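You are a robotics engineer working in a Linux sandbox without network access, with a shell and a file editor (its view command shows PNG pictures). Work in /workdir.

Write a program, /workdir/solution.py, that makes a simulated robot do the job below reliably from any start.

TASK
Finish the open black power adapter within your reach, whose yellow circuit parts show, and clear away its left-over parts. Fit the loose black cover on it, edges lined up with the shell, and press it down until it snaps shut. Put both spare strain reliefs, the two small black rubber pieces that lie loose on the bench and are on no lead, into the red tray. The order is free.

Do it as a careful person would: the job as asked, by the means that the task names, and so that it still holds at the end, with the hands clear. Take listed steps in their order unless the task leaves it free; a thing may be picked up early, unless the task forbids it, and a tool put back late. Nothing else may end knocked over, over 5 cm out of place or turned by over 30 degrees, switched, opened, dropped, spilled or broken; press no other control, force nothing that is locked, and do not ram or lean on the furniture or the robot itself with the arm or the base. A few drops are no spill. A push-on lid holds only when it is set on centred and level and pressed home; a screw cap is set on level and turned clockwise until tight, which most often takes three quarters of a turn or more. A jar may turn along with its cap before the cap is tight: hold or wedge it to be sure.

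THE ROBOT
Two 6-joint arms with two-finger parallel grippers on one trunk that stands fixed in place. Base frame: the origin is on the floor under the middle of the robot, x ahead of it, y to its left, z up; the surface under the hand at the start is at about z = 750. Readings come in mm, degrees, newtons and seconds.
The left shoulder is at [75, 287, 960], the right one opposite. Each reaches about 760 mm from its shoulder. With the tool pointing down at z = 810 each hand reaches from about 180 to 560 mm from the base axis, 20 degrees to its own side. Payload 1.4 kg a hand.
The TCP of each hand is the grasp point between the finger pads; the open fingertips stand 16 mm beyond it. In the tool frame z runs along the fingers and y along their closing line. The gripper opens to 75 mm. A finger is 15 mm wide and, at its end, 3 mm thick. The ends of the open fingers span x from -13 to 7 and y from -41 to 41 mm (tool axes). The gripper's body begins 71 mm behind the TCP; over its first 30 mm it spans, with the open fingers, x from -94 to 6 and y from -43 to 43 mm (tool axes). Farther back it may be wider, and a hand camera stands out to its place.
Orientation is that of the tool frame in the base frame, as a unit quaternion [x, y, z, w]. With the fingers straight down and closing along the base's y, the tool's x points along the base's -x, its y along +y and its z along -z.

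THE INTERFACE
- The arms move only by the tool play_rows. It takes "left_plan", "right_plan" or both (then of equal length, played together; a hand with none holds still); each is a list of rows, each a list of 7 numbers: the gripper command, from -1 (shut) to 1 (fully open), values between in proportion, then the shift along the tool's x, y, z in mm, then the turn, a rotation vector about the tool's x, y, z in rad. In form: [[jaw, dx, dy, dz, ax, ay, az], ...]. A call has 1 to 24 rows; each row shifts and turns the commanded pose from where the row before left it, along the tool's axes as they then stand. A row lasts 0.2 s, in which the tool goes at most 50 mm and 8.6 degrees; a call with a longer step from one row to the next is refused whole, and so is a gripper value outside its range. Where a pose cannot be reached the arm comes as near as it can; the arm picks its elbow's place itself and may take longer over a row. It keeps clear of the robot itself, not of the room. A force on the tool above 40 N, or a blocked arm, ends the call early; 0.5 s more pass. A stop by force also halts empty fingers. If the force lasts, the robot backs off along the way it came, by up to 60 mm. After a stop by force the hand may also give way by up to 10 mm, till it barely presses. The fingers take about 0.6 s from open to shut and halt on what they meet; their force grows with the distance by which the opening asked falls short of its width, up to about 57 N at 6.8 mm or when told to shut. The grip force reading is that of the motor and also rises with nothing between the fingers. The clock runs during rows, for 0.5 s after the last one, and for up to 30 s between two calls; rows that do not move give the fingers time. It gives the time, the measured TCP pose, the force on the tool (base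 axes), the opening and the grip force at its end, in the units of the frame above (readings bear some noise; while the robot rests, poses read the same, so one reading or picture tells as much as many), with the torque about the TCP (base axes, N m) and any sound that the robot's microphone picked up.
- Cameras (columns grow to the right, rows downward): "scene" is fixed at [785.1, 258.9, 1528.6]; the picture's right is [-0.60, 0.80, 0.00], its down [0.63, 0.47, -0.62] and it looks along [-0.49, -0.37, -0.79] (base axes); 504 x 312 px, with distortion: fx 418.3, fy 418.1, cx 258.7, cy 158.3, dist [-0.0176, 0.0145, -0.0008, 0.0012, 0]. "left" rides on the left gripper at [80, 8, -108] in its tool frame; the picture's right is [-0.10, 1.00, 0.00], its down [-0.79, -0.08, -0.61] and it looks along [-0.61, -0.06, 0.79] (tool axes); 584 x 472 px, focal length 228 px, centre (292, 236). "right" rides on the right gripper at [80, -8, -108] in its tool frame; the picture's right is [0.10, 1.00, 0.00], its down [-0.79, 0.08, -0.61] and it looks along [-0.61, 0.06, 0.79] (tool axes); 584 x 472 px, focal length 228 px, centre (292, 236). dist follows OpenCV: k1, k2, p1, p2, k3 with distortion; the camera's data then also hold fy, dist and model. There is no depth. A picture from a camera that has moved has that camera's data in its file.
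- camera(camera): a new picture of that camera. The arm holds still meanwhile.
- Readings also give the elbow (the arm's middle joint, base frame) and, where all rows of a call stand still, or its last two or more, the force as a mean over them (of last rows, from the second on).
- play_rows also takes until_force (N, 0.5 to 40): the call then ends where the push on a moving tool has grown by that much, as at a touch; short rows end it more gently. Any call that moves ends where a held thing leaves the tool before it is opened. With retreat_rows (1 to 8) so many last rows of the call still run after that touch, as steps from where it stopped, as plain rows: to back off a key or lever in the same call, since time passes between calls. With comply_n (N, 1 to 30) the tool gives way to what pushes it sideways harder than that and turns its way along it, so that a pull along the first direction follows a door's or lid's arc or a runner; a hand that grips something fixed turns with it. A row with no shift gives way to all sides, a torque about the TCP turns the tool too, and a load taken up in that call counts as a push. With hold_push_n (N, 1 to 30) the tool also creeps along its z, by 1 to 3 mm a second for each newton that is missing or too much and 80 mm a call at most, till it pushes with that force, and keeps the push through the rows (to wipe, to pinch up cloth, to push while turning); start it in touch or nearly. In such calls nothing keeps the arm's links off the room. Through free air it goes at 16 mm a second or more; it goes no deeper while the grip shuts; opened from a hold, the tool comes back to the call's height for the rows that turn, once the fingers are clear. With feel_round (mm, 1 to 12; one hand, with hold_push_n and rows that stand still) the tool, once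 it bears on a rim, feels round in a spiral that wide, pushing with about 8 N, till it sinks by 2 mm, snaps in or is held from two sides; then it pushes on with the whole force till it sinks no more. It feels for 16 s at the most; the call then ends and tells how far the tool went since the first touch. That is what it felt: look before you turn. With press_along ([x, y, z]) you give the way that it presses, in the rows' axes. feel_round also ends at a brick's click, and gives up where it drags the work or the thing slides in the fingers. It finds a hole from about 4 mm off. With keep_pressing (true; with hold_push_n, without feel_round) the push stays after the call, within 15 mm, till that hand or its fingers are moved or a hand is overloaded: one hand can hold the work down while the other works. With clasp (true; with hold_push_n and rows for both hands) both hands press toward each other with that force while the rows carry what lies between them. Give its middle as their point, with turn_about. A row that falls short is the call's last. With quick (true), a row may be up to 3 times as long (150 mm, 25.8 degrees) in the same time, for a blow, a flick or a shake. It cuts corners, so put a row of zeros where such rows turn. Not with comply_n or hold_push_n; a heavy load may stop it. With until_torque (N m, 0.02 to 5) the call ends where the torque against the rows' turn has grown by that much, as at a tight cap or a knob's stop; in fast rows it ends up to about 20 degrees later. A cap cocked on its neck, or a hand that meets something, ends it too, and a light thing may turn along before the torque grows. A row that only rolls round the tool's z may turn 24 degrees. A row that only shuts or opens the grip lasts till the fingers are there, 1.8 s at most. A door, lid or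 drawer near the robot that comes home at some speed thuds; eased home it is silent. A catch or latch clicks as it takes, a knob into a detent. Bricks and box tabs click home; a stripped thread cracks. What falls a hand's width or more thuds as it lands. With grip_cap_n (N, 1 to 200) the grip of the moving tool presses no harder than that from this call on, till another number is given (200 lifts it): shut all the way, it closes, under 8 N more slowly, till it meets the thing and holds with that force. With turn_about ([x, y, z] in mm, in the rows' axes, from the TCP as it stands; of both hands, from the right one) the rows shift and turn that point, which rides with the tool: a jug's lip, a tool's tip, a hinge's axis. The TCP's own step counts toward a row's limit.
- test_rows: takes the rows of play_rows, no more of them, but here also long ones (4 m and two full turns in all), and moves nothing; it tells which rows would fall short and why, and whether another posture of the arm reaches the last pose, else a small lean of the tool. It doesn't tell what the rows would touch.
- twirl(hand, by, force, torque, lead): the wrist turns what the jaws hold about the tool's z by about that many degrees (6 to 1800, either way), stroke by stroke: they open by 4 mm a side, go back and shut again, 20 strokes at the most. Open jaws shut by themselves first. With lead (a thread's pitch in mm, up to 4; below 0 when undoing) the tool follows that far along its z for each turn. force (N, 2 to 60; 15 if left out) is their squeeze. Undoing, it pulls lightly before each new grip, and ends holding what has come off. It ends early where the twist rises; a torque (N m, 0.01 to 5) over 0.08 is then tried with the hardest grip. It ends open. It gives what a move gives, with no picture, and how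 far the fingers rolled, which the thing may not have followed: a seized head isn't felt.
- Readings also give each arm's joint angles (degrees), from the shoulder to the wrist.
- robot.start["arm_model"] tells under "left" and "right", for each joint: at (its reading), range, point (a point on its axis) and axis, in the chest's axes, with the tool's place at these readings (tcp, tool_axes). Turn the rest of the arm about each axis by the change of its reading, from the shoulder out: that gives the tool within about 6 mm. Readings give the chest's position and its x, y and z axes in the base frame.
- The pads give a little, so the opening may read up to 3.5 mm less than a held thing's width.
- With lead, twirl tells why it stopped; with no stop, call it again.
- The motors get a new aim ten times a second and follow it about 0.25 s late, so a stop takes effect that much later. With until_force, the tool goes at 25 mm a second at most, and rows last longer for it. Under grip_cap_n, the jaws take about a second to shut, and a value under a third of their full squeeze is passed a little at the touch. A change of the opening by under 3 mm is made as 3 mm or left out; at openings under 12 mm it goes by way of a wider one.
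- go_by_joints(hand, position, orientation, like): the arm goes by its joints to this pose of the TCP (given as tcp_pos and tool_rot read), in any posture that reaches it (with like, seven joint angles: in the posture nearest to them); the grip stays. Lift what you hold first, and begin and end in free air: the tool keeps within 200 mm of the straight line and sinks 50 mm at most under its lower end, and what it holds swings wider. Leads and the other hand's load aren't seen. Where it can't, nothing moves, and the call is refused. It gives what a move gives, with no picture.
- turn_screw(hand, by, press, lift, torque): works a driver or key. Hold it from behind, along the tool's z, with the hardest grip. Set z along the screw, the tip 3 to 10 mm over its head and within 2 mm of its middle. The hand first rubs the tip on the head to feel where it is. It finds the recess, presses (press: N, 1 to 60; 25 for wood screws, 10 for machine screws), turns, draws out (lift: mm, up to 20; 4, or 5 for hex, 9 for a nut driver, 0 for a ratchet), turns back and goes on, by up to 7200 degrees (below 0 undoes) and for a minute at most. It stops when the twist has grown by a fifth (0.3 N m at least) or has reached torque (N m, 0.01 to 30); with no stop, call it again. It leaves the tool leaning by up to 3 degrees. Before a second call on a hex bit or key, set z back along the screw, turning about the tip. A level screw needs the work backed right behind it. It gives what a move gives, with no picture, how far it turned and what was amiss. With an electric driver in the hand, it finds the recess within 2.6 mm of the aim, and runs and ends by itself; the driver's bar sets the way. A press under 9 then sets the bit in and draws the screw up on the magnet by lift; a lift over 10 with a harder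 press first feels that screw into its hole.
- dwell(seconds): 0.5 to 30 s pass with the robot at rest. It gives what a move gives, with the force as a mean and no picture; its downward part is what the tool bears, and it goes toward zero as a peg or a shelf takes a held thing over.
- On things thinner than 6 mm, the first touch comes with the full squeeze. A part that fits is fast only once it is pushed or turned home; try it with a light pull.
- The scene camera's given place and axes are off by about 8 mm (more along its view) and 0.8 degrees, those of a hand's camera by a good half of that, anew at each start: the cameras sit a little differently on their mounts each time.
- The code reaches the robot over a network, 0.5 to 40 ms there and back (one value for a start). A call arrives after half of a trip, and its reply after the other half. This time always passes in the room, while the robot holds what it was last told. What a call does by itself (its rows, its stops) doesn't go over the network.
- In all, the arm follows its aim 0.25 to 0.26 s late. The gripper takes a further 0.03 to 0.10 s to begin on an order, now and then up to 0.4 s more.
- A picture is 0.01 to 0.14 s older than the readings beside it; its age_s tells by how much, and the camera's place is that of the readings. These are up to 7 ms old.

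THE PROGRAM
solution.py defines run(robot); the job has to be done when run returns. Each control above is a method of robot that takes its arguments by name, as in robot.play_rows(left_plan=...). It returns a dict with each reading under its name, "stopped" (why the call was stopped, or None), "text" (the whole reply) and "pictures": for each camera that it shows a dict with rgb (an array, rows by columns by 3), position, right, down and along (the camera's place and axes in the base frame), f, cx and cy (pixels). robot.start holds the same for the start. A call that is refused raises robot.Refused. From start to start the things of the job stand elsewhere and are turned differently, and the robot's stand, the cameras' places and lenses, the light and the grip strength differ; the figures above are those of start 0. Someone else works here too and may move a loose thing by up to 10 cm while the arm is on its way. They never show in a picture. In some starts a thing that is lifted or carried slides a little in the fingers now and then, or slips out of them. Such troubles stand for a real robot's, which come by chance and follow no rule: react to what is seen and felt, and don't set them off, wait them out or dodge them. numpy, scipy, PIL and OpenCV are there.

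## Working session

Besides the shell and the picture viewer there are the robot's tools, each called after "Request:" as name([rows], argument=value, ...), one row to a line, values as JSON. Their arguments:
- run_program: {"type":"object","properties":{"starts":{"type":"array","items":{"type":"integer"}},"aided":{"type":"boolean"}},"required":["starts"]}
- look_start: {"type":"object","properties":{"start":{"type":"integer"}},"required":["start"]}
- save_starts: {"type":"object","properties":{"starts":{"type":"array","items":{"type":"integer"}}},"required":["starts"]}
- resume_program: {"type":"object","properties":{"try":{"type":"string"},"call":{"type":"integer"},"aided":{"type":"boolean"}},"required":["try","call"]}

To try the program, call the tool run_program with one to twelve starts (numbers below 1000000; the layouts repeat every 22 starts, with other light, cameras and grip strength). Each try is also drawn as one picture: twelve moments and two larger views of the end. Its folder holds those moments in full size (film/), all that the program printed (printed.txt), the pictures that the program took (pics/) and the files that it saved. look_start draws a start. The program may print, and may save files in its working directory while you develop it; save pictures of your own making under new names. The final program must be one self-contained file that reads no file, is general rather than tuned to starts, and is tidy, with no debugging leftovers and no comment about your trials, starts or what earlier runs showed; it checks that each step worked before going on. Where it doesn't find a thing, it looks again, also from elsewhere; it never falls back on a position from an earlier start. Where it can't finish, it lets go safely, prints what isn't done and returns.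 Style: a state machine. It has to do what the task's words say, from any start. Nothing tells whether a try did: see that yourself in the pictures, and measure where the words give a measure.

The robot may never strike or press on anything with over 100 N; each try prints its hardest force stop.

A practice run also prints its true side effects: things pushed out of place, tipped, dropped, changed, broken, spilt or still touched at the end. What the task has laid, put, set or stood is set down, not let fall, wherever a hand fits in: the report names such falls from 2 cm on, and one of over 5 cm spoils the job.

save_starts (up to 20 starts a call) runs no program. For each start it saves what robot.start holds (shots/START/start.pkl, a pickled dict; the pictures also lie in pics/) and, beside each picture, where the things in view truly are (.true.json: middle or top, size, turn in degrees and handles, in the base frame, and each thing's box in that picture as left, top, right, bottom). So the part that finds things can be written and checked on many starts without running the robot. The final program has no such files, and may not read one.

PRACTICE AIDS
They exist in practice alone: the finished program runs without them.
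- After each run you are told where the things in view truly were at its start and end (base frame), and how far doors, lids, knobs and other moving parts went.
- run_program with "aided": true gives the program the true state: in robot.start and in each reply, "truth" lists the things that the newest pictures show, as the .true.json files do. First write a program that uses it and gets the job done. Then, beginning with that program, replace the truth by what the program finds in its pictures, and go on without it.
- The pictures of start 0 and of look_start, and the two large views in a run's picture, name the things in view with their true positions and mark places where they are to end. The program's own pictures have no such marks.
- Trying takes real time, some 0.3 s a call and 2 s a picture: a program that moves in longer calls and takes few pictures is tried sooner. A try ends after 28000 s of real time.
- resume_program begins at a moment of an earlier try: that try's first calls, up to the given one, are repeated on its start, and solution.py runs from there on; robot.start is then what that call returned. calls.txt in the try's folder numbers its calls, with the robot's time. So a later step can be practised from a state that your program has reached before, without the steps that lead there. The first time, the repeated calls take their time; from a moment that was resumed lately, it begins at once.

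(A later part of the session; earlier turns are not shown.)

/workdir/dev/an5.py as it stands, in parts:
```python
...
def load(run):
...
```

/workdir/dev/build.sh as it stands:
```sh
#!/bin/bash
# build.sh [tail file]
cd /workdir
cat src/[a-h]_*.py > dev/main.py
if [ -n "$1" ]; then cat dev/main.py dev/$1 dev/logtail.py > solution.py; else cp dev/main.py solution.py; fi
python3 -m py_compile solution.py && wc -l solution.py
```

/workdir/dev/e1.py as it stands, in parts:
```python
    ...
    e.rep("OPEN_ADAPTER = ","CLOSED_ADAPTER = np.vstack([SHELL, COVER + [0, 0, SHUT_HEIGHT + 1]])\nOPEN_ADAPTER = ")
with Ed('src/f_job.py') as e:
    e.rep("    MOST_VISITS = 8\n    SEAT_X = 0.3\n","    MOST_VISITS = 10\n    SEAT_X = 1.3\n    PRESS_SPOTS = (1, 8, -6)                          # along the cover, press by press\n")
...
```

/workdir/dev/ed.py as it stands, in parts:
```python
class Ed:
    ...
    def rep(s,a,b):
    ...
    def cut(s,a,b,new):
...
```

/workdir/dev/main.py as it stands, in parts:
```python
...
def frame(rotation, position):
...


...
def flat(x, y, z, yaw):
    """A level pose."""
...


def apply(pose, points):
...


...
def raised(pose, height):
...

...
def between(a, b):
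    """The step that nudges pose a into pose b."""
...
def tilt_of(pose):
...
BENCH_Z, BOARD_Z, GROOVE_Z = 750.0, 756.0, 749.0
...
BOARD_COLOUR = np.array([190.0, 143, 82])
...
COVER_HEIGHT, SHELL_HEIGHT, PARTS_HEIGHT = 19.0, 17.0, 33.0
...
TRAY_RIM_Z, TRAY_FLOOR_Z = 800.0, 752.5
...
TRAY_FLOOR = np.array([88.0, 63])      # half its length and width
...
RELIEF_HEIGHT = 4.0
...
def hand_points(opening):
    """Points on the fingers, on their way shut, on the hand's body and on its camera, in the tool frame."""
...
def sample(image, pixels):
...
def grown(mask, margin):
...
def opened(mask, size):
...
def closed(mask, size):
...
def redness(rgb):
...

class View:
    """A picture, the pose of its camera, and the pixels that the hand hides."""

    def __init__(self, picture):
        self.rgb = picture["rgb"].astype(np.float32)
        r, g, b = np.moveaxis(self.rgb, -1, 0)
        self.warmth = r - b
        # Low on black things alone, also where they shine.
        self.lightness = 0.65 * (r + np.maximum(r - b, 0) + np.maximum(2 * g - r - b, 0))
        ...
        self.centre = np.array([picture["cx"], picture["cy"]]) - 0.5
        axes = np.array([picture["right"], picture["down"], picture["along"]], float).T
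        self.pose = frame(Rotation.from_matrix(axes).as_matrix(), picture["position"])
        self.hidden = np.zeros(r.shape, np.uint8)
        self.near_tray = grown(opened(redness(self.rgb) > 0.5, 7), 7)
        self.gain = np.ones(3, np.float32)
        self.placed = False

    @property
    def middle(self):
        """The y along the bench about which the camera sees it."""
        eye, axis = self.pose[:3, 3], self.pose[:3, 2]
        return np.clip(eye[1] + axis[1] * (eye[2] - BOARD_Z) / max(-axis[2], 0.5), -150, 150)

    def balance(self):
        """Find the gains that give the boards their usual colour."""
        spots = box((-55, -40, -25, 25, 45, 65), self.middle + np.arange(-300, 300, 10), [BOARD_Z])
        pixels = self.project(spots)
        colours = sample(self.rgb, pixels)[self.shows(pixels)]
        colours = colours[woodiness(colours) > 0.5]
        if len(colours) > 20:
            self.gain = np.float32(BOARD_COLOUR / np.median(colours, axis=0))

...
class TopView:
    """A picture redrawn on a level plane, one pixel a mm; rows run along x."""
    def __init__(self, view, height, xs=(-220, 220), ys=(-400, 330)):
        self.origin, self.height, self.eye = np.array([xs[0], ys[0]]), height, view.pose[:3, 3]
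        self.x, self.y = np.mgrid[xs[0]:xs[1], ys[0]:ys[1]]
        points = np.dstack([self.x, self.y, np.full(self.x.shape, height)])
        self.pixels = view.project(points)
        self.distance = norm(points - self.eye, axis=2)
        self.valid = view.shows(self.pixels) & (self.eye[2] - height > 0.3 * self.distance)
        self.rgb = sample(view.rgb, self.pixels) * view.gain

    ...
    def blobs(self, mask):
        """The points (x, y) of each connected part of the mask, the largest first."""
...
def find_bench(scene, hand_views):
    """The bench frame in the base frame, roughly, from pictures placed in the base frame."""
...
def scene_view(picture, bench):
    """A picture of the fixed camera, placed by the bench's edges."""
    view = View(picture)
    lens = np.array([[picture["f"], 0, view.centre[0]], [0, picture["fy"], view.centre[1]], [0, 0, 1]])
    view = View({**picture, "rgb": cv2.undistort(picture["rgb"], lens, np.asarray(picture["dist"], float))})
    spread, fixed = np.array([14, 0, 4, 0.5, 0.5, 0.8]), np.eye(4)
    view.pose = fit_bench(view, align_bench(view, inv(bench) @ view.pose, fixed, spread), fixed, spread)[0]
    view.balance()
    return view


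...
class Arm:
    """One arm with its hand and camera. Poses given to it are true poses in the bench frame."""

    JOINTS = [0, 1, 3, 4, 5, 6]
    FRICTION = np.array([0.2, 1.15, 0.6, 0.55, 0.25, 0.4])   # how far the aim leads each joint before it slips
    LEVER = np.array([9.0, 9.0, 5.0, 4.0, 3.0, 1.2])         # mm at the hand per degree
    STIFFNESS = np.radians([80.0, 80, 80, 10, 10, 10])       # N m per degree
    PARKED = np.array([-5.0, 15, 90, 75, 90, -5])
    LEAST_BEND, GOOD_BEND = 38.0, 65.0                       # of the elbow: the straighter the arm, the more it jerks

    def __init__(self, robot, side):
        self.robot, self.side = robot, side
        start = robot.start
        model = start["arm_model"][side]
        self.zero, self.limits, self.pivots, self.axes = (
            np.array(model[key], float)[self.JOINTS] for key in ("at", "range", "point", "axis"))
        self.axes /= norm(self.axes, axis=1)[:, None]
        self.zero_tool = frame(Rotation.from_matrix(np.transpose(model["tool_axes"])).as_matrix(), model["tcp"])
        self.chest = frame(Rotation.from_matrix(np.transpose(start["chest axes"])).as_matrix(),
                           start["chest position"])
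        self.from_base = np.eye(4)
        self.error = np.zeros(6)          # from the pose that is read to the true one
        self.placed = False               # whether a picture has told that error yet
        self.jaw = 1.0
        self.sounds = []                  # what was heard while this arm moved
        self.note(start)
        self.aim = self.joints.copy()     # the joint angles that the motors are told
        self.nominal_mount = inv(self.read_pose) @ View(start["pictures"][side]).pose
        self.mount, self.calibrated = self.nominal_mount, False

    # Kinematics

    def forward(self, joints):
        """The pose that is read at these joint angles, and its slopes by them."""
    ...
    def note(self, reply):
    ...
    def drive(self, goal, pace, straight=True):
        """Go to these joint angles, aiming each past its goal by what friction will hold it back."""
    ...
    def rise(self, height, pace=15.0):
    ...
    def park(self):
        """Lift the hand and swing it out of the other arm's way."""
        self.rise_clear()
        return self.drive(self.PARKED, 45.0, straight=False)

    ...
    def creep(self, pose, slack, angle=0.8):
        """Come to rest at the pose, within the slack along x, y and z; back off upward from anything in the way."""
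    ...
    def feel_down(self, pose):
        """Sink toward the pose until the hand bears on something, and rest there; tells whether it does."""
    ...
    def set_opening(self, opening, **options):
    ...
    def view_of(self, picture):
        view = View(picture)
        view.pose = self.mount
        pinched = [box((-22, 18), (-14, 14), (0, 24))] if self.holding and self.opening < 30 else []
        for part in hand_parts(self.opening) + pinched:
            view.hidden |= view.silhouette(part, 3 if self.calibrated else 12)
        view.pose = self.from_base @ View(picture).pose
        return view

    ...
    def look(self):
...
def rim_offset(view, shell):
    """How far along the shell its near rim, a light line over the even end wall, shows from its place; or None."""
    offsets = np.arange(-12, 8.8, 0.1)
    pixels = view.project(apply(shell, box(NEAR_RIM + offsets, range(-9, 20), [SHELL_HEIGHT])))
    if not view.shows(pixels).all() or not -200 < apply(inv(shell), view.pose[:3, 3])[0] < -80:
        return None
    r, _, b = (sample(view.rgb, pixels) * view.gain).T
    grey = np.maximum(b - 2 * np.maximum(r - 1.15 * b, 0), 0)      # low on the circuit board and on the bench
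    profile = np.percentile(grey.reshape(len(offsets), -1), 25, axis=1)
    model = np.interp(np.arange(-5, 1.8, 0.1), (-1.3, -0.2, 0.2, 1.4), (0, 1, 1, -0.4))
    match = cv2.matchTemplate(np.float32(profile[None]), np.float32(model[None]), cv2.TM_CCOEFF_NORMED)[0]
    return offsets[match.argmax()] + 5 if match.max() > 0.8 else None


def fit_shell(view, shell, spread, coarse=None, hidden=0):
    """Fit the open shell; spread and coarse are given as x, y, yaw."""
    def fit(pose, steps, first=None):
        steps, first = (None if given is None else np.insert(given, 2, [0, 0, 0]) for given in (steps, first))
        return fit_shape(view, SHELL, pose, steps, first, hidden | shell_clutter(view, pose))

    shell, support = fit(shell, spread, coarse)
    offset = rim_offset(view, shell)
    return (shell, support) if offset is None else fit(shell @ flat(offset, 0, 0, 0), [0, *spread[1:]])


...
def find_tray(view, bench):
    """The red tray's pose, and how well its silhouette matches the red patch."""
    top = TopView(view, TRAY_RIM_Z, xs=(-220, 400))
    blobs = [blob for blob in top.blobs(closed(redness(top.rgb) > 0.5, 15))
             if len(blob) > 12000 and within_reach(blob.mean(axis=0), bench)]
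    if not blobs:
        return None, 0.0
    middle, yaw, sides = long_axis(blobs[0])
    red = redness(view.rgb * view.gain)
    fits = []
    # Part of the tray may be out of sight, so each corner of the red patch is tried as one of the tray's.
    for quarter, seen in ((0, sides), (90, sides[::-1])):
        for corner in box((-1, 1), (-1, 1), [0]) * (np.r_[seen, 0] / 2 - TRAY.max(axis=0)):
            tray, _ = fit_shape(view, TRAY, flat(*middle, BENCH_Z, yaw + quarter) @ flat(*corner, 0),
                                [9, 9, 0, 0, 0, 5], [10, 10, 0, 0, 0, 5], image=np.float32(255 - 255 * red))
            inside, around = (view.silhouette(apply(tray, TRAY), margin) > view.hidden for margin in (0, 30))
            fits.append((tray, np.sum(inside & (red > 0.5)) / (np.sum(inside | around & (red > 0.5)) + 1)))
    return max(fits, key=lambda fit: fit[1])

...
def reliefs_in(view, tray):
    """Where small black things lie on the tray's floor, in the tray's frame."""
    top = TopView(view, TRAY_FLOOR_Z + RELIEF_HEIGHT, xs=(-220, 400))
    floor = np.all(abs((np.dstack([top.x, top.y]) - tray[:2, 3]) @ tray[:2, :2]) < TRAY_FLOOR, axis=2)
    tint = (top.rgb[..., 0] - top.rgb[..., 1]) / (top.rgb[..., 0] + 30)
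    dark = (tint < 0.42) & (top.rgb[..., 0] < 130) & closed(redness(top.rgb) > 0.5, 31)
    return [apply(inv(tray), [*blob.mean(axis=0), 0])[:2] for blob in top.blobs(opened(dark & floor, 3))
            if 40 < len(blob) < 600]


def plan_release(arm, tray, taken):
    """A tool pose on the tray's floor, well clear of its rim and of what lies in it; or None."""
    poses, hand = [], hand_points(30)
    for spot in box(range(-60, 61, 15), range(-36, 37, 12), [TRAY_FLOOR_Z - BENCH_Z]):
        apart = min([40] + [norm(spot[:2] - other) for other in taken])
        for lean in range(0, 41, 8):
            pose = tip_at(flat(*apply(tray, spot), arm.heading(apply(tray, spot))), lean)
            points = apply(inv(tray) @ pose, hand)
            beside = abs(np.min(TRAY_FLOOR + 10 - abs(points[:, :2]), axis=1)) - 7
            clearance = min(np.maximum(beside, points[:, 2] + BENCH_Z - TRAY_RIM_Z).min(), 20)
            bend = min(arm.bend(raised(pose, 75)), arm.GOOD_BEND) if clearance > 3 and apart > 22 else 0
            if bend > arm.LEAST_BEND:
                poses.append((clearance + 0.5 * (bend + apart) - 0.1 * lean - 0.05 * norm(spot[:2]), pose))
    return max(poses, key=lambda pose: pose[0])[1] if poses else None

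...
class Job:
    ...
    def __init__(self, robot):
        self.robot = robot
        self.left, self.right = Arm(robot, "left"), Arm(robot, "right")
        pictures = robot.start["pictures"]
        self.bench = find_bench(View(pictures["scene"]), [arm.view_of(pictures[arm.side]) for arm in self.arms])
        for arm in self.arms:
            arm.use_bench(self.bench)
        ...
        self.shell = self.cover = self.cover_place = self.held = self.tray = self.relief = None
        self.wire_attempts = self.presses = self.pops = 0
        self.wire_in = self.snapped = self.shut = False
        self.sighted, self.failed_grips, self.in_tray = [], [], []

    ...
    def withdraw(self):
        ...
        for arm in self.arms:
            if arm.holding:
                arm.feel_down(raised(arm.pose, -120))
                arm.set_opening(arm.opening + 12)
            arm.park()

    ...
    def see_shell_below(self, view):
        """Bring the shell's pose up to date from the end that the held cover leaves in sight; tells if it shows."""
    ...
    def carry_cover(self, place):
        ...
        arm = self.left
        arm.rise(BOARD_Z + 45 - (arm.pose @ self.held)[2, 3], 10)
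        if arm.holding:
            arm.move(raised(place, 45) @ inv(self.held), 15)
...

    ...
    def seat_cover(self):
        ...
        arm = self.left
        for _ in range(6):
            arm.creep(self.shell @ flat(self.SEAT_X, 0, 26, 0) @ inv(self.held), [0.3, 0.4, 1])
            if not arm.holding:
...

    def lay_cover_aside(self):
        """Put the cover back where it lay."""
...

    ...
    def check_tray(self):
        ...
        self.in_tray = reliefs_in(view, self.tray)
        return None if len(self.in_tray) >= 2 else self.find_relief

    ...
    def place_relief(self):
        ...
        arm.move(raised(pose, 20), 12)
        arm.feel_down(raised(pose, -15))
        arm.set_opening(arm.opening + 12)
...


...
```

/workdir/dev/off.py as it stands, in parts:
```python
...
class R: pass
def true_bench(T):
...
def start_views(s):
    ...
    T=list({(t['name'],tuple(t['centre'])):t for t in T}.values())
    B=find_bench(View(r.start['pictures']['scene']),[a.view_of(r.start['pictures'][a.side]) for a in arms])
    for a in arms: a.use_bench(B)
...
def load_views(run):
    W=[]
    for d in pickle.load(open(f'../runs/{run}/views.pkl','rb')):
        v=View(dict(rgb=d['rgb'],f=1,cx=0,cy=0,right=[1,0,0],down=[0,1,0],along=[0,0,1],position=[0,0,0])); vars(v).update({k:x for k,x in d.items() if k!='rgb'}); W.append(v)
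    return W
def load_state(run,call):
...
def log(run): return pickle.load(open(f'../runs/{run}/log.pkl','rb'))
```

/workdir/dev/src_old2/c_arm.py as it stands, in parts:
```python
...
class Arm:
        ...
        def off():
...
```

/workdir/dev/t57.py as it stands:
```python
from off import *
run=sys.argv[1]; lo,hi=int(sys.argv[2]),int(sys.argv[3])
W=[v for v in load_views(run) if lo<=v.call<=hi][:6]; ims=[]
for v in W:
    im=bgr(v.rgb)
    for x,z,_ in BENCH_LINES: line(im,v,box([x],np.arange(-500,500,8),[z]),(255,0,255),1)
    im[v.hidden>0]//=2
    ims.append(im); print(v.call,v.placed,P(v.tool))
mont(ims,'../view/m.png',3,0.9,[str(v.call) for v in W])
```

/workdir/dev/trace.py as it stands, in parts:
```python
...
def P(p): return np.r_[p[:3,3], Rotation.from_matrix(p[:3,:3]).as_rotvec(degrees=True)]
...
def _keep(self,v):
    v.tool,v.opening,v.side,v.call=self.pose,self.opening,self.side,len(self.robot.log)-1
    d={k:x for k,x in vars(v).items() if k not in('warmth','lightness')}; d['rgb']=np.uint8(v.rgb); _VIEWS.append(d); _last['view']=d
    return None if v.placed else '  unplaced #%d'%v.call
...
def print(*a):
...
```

View /workdir/runs/054_start50/film.png

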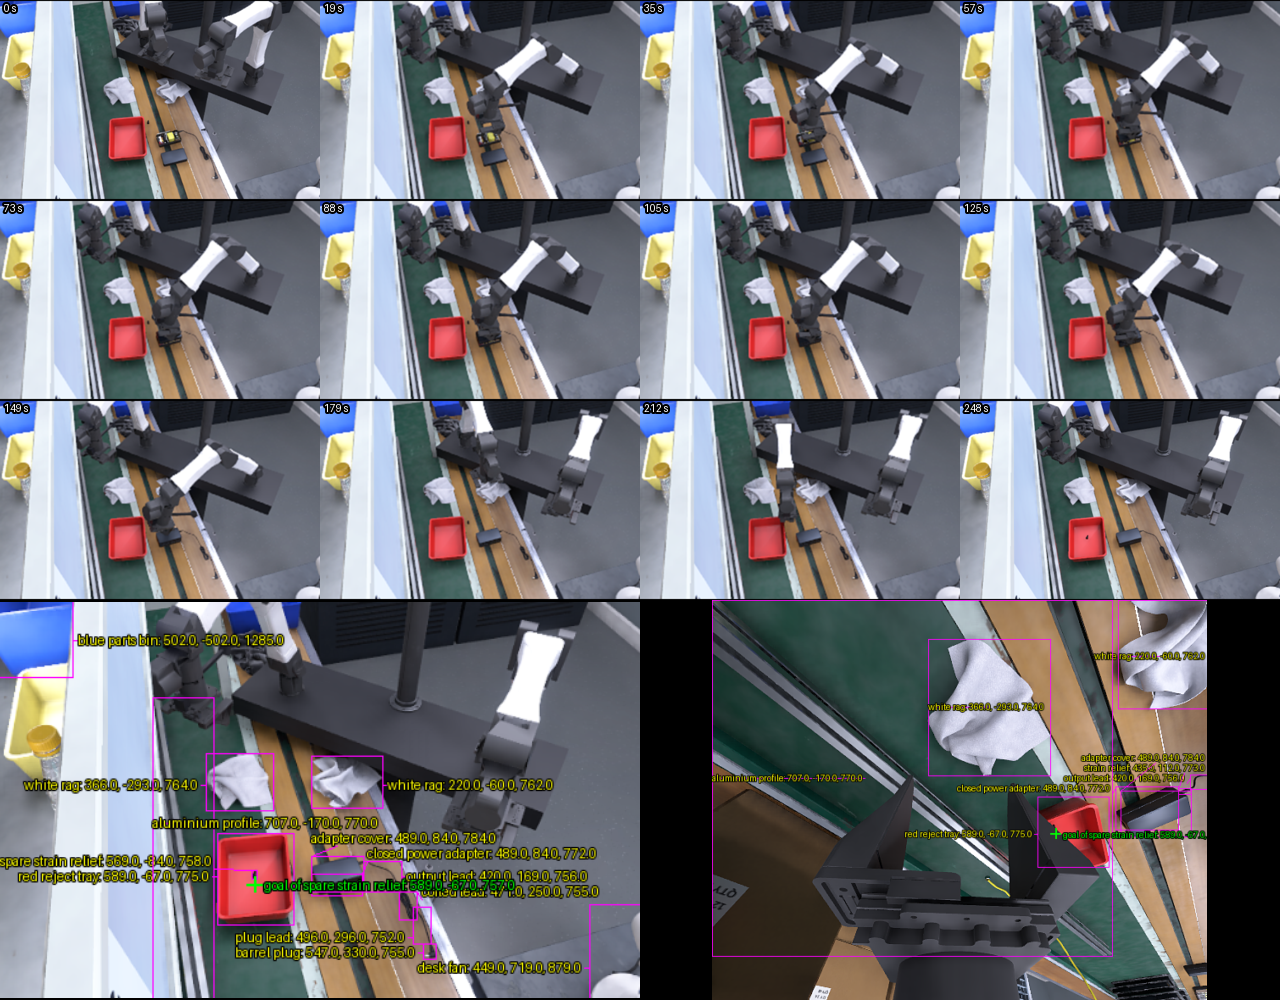

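```bash
cd /workdir/dev; grep -B1 leant ../runs/054_start48/trace.txt | cut -c1-120 | head; cat > t61.py <<'E'
from off import *
run=sys.argv[1]; c0=int(sys.argv[2]); c1=int(sys.argv[3]); L=log(run); J,A=load_state(run,c0); arm=A[1]
W={v.call:v for v in load_views(run)}; tray=None
for i in range(c0+1,c1+1):
    n,k,r=L[i]
    if n=='camera':
        if i in W: v=W[i]; arm.error=between(arm.read_pose,v.tool); tray=getattr(v,'tray',tray)
        print(i,'cam',[t['centre'] for t in r['truth'] if 'tray' in t['name']]); continue
    arm.note(r)
    if tray is not None:
        pts=apply(inv(tray)@arm.pose,hand_points(30)); beside=abs(np.min(TRAY_FLOOR+10-abs(pts[:,:2]),axis=1))-7; cl=np.maximum(beside,pts[:,2]+BENCH_Z-TRAY_RIM_Z)
        print(i,'tip',apply(arm.pose,[6,0,16])-np.r_[tray[:2,3],0],'lean %d bend %d'%(tilt_of(arm.pose),arm.joints[2]),'F',arm.force,'clear %.0f'%cl.min(),hand_points(30)[cl.argmin()])
E
python3 t61.py 054_start45 765 791; python3 t57.py 054_start50 253 257
```

```text
   #3 play_rows: the right forearm leant on something, up to 7 N
   #4 go_by_joints: the right forearm leant on something, up to 7 N
== find_adapter #4
   #5 play_rows: the right forearm leant on something, up to 6 N
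   #6 play_rows: the right forearm leant on something, up to 6 N
  no cover #7
   #8 play_rows: the right forearm leant on something, up to 6 N
   #10 play_rows: the right forearm leant on something, up to 6 N
--
== tuck_wire #11
768 cam [[634.0, -153.0, 775.0]]
769 tip [ -1.3 -31.3 842.8] lean 39 bend 69 F [ 0.4 -0.3  2.2] clear 47 [  6.  -19.1  10. ]
770 tip [ -3.1 -30.8 825.2] lean 39 bend 71 F [-0.   0.4  1.7] clear 41 [ 6.  22.6 -4. ]
771 cam [[634.0, -153.0, 775.0]]
772 tip [ -2.7 -30.7 821.7] lean 39 bend 72 F [ 0.5 -0.4  1.2] clear 39 [  6.  -22.6  -4. ]
773 tip [ -3.3 -31.4 771.7] lean 39 bend 75 F [0.8 0.8 1.7] clear 19 [  6.  -33.1 -46. ]
774 tip [ -4.4 -30.8 768. ] lean 39 bend 76 F [3.  4.6 0.2] clear 16 [  6.  -33.1 -46. ]
775 tip [ -3.3 -31.1 765.6] lean 39 bend 76 F [-2.5 -3.8  1. ] clear 13 [  6.  -25.3 -46. ]
776 tip [ -4.3 -33.2 759.2] lean 38 bend 75 F [-2.6 -5.2  1. ] clear 8 [  6.  -33.1 -46. ]
777 tip [ -4.4 -32.1 759.4] lean 39 bend 75 F [ 0.2 -1.3  1.6] clear 9 [  6.  -33.1 -46. ]
778 tip [ -4.3 -32.3 756.1] lean 39 bend 75 F [ 0.6 -0.4  1.7] clear 9 [  6.  -33.1 -46. ]
779 tip [ -4.4 -33.6 753.2] lean 38 bend 76 F [-1.6 -2.   3.1] clear 8 [  6.  -33.1 -46. ]
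780 tip [ -4.6 -32.5 753. ] lean 39 bend 76 F [-4.5 -8.3  4. ] clear 9 [  6.  -33.1 -46. ]
781 tip [ -3.8 -31.3 753.3] lean 39 bend 76 F [-0.4 -0.8  2.7] clear 10 [  6.  -33.1 -46. ]
782 tip [ -3.5 -31.1 753. ] lean 39 bend 76 F [-2.9 -4.6  3.8] clear 10 [  6.  -33.1 -46. ]
783 tip [ -2.3 -28.7 752.8] lean 40 bend 76 F [-1.  -1.6  4.4] clear 12 [  6.  -33.1 -46. ]
784 tip [ -1.3 -27.1 752.2] lean 40 bend 76 F [-0.8 -2.7  5.4] clear 11 [ 60.  25. -92.]
785 tip [ -1.2 -26.2 752.9] lean 40 bend 76 F [ 0.4  0.1 -0.1] clear 10 [ 60.  25. -92.]
786 tip [ -1.2 -26.2 752.9] lean 40 bend 76 F [ 2.1  2.1 -0.2] clear 11 [ 60.  25. -92.]
787 tip [  0.4 -26.7 821.5] lean 40 bend 71 F [ 3.3  5.7 -2.5] clear 41 [105.  25. -92.]
788 tip [  0.1 -26.  823.8] lean 40 bend 71 F [ 4.2  5.9 -1.4] clear 41 [105.  25. -92.]
789 tip [ -1.7 -26.6 842.3] lean 40 bend 70 F [-1.8 -4.2 -2.5] clear 47 [  0.7 -17.6  16. ]
790 tip [-37.5 -64.4 859.5] lean 32 bend 72 F [-1.7 -1.7 -0.7] clear 60 [  6.  -17.6  16. ]
791 cam [[640.0, -152.0, 775.0]]
257 True [140.6  10.8 878.6 -88.1 127.8  22.1]
```

View /workdir/view/m.png

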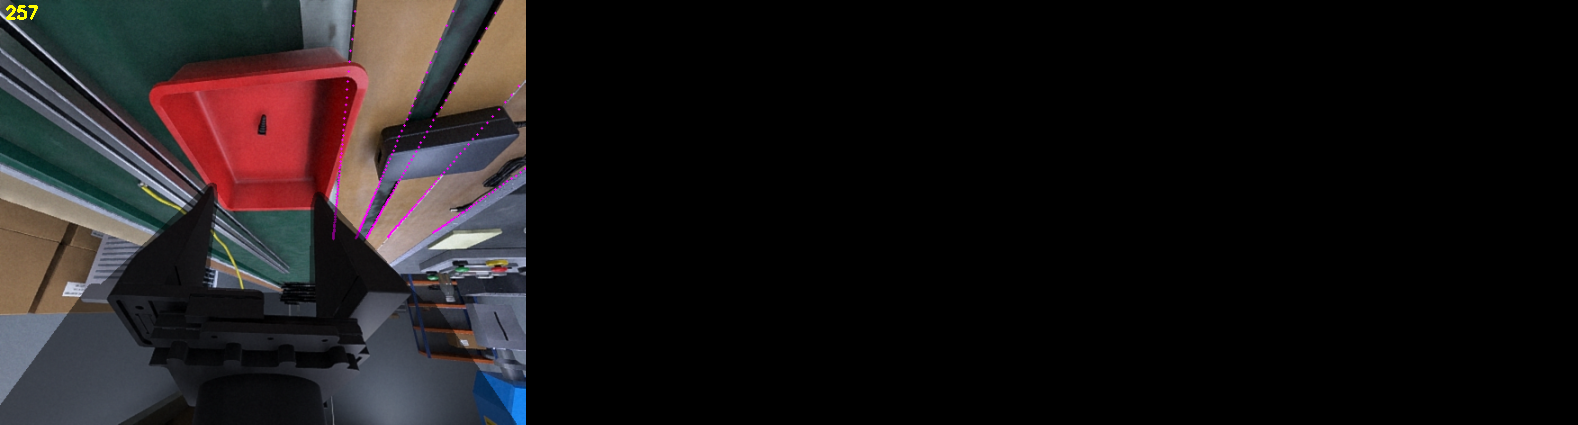

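```bash
cd /workdir/dev && cp -r ../src src_old3 && python3 - <<'E'
from ed import Ed
import re
with Ed('src/b_vision.py') as e:
    e.cut("class View:","    @property\n    def middle",'''def white_balance(picture):
    """The gains that undo a camera's colour cast: the commonest colour in a view of the room is grey."""
    colours = cv2.GaussianBlur(np.float32(picture["rgb"]), (0, 0), 1.5).reshape(-1, 3)
    colours = np.log(colours[(colours.min(axis=1) > 15) & (colours.max(axis=1) < 250)])
    bins = np.arange(-1.215, 1.22, 0.03)
    counts = np.histogram2d(colours[:, 0] - colours[:, 1], colours[:, 2] - colours[:, 1], bins)[0]
    red, blue = bins[list(np.unravel_index(cv2.GaussianBlur(counts, (0, 0), 1).argmax(), counts.shape))] + 0.015
    return np.exp([-red, 0, 0.04 - blue])


class View:
    """A picture, the pose of its camera, and the pixels that the hand hides."""

    def __init__(self, picture, gains=1.0):
        self.rgb = np.float32(picture["rgb"] * gains)
        glaring = picture["rgb"][..., 2] > 252
        self.rgb[glaring] = self.rgb[glaring].max(axis=1, keepdims=True)
        self.regain(1)
        self.focal = picture["f"]
        self.centre = np.array([picture["cx"], picture["cy"]]) - 0.5
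        axes = np.array([picture["right"], picture["down"], picture["along"]], float).T
        self.pose = frame(Rotation.from_matrix(axes).as_matrix(), picture["position"])
        self.hidden = np.zeros(self.rgb.shape[:2], np.uint8)
        self.near_tray = grown(opened(redness(self.rgb) > 0.5, 7), 7)
        self.placed = False

    def regain(self, gains):
        self.rgb = np.float32(self.rgb * gains)
        r, g, b = np.moveaxis(self.rgb, -1, 0)
        self.warmth = r - b
        # Low on black things alone, also where they shine.
        self.lightness = 0.65 * (r + np.maximum(r - b, 0) + np.maximum(2 * g - r - b, 0))

''')
    e.rep('''"""Find the gains that give the boards their usual colour."""''','''"""Give the boards their usual colour."""''')
    e.rep("self.gain = np.float32(BOARD_COLOUR / np.median(colours, axis=0))","self.regain(BOARD_COLOUR / np.median(colours, axis=0))")
    e.rep("sample(view.rgb, self.pixels) * view.gain","sample(view.rgb, self.pixels)")
    e.rep('''np.asarray(picture["dist"], float))})''','''np.asarray(picture["dist"], float))},
                white_balance(picture))''')
with Ed('src/c_arm.py') as e:
    e.rep("    PARKED = np.array([-5.0, 15, 90, 75, 90, -5])\n",'''    PARKED = {"left": np.array([-40.0, 0, 98, 82, 90, 0]), "right": np.array([8.0, 5, 95, 80, 90, 8])}\n''')
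    e.rep("self.drive(self.PARKED,","self.drive(self.PARKED[self.side],")
    e.rep("""        self.mount, self.calibrated = self.nominal_mount, False
""","""        self.mount, self.calibrated = self.nominal_mount, False
        self.gains = white_balance(start["pictures"][side])
""")
    e.rep("""        view = View(picture)
        view.pose = self.mount
""","""        view = View(picture, self.gains)
        read_pose, view.pose = self.from_base @ view.pose, self.mount
""")
    e.rep("view.pose = self.from_base @ View(picture).pose","view.pose = read_pose")
with Ed('src/d_things.py') as e:
    e.rep("(sample(view.rgb, pixels) * view.gain).T","sample(view.rgb, pixels).T")
    e.rep("sample(view.rgb, pixels) * view.gain","sample(view.rgb, pixels)")
    e.rep("view.rgb * view.gain","view.rgb")
    e.cut("    profile = np.percentile(grey","def fit_shell",'''    profile = np.float32([np.percentile(grey.reshape(len(offsets), -1), 25, axis=1)])
    found = []
    for blur in (1, 1.7):
        model = np.interp(np.arange(-5, 1.8 * blur, 0.1) / blur, (-1.3, -0.2, 0.2, 1.4), (0, 1, 1, -0.4))
        match = cv2.matchTemplate(profile, np.float32([model]), cv2.TM_CCOEFF_NORMED)[0]
        found.append((match.max(), offsets[match.argmax()] + 5))
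    match, offset = max(found)
    return offset if match > 0.8 else None


''')
with Ed('src/e_reliefs.py') as e:
    e.rep("view.rgb * view.gain","view.rgb")
    e.cut("    return [apply(inv(tray), [*blob.mean(axis=0), 0])","def plan_release",'''    red, found = redness(top.rgb) > 0.5, []
    for blob in top.blobs(opened(dark & floor, 3)):
        own = np.zeros_like(floor)
        own[tuple((blob - top.origin).T)] = True
        if 40 < len(blob) < 600 and red[grown(own, 5) & ~grown(own, 3)].mean() > 0.8:
            found += [apply(inv(tray), [*blob.mean(axis=0), 0])[:2]] * (1 + (len(blob) > 290))
    return found


''')
with Ed('src/f_job.py') as e:
    e.rep('''find_bench(View(pictures["scene"]), [arm.view_of(pictures[arm.side]) for arm in self.arms])''','''find_bench(View(pictures["scene"], white_balance(pictures["scene"])),
                                [arm.view_of(pictures[arm.side]) for arm in self.arms])''')
    e.rep("self.wire_attempts = self.presses = self.pops = 0","self.wire_attempts = self.presses = self.pops = self.reliefs_lifted = 0")
    e.rep("return None if len(self.in_tray) >= 2 else self.find_relief","return None if min(len(self.in_tray), self.reliefs_lifted) >= 2 else self.find_relief")
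    e.rep("""        if arm.holding:
            return self.place_relief
""","""        if arm.holding:
            self.reliefs_lifted += 1
            return self.place_relief
""")
    e.rep("arm.feel_down(raised(pose, -15))","arm.feel_down(raised(pose, 3))")
    e.rep("""        arm.rise(BOARD_Z + 45 - (arm.pose @ self.held)[2, 3], 10)
""","""        height = (arm.pose @ self.held)[2, 3] - BOARD_Z
        if 10 < height < PARTS_HEIGHT:
            arm.creep(raised(arm.pose, 38 - height), [0.7, 0.7, 2])
        arm.rise(BOARD_Z + 45 - (arm.pose @ self.held)[2, 3], 10)
""")
    e.cut("        for _ in range(6):\n            arm.creep(self.shell @ flat(self.SEAT_X, 0, 26","    def lay_cover_aside","""        for leeway in (1, 1, 1, 1.3, 1.6, 2):
            arm.creep(self.shell @ flat(self.SEAT_X, 0, 26, 0) @ inv(self.held), [0.3, 0.4, 1])
            if not arm.holding:
                return self.find_adapter
            seen = self.see_shell_below(arm.look())
            miss = abs(between(self.shell @ flat(self.SEAT_X, 0, 26, 0), arm.pose @ self.held))
            if (seen or leeway == 2) and np.all(miss < leeway * np.array([0.45, 0.6, 1.5, 1.2, 1.2, 0.7])):
                arm.set_opening(70)
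                arm.rise(35, 10)
                self.presses = self.pops = 0
                return self.check_cover
            if miss.max() > 3:
                break
        return self.line_up_cover

""")
with Ed('dev/trace.py') as e:
    e.rep("d['rgb']=np.uint8(v.rgb)","d['rgb']=np.float16(v.rgb)")
with Ed('dev/off.py') as e:
    e.rep("vars(v).update({k:x for k,x in d.items() if k!='rgb'}); W.append(v)","vars(v).update({k:x for k,x in d.items() if k not in('rgb','gain')}); v.rgb=np.float32(d['rgb']); v.regain(d.get('gain',1)); W.append(v)")
    e.rep("find_bench(View(r.start['pictures']['scene']),","find_bench(View(r.start['pictures']['scene'],white_balance(r.start['pictures']['scene'])),")
E
./build.sh trace.py; grep -n "gain\b" main.py; cat > t62.py <<'E'
from off import *
import glob
r=R(); r.start=pickle.load(open('../shots/0/start.pkl','rb'))
for h in ('left','right'):
    a=Arm(r,h); print(h,P(a.forward(a.PARKED[h])[0]),a.limits.T)
for f in sorted(glob.glob('../runs/05[34]*/views.pkl')):
    run=f.split('/')[2]; o=[]; q=[]
    for v in load_views(run):
        if getattr(v,'tray',None) is not None:
            top = TopView(v, TRAY_FLOOR_Z + RELIEF_HEIGHT, xs=(-220, 400))
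            floor = np.all(abs((np.dstack([top.x, top.y]) - v.tray[:2, 3]) @ v.tray[:2, :2]) < TRAY_FLOOR, axis=2)
            tint = (top.rgb[..., 0] - top.rgb[..., 1]) / (top.rgb[..., 0] + 30)
            dark = (tint < 0.42) & (top.rgb[..., 0] < 130) & closed(redness(top.rgb) > 0.5, 31)
            o.append('%d:%d%s'%(v.call,len(reliefs_in(v,v.tray)),[len(b) for b in top.blobs(opened(dark & floor, 3)) if len(b)>25]))
        if v.side=='left' and hasattr(v,'held') and v.opening<65: d=rim_offset(v,v.shell); q.append('N' if d is None else '%.1f'%d)
    print(run,' '.join(o[:9]),'|',' '.join(q[:14]))
E
python3 t62.py
```

```text
1682 solution.py
225:        self.regain(1)
234:    def regain(self, gains):
254:            self.regain(BOARD_COLOUR / np.median(colours, axis=0))
1444:        """Look how the cover lies on the shell: shut, fit to be pressed, or so that it has to come off again."""
1450:        # A pinched wire springs the cover open again every time.
1507:        """Find the relief again within that reach of where it was; tells whether it is there."""
left [ 233.7  445.6 1008.8  -61.6  169.1    0. ] [[-148.  -88.    2.  -88.    2. -118.]
 [ 173.  118.  175.   88.  178.  118.]]
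right [ 307.8 -259.2  999.     0.  -180.     0. ] [[-148.  -88.    2.  -88.    2. -118.]
 [ 173.  118.  175.   88.  178.  118.]]
053_start44 445:0[] 493:0[] 496:0[] 513:1[76] 563:1[71] 613:1[69] 663:1[70] 713:1[75] 763:1[72] | -0.2 -0.2 -0.1 -0.2 -0.1 -0.2 -0.2 -0.2 -0.1 -0.2 -0.1 -0.1 -0.1
053_start53 403:0[] 443:0[] 446:0[] 464:1[106] 498:1[108] 501:1[129] 518:2[110, 102] | -0.0 -0.0 -0.0 -0.0 -0.0 -0.1 -0.0
054_start45 722:0[] 768:0[] 771:0[] 791:1[124] 828:1[119] 831:1[141] 850:2[126, 95, 29] | -0.0 -0.1 0.2 -0.0 -0.1 0.1 -0.1 -0.0 -1.0 -0.0 -0.1 -0.0 -0.1 -0.0
054_start46 191:0[] 229:0[] 232:0[] 250:1[90] 295:1[85] 298:1[91] 314:2[151, 90] | -0.2 -0.0 -0.2 -0.0 -0.0
054_start47 155:0[] 200:0[] 203:0[] 220:1[93] 258:1[95] 261:1[112] 278:2[95, 92] | -0.3 -0.0 -0.1 -0.1
054_start48 169:0[] 204:0[] 207:0[] 222:1[106] 261:1[94] 264:1[116] 280:2[101, 78] | -0.0 -0.0 -0.1 -0.0 -0.0 -0.0 -0.1 -0.0
054_start49 214:0[] 254:0[] 257:0[] 274:1[109] 308:1[104] 311:0[] 327:2[95, 88] | 
054_start50 197:0[] 236:0[] 239:0[] 257:1[116, 75] | -0.0 -0.0 -0.0 -0.1 -0.0 -0.1
```

```bash
cd /workdir/dev && sed -i 's/len(blob) > 290/len(blob) > 190/' ../src/e_reliefs.py && ./build.sh trace.py && cat > t63.py <<'E'
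from off import *
import os
from multiprocessing import Pool
def one(s):
    B,T,V=start_views(s); TB=true_bench(T); tr,su=find_tray(V[2],B)
    return s,P(inv(TB)@B)[[0,5]],[v.placed for v in V[:2]],su
if __name__=='__main__':
    Rs=Pool(2).map(one,sorted(int(s) for s in os.listdir('../shots')))
    D=np.array([r[1] for r in Rs]); print(D.min(0),D.max(0))
    print('unplaced',[(r[0],r[2]) for r in Rs if not all(r[2])]); print('no tray',[(r[0],round(r[3],2)) for r in Rs if r[3]<.8])
E
time python3 t63.py
```

```text
1682 solution.py
[-22.1  -1. ] [31.7  1. ]
unplaced []
no tray [(16, np.float64(0.77)), (17, np.float64(0.42)), (152, np.float64(0.37))]
real	5m7.508s
user	8m53.382s
sys	0m48.128s
```

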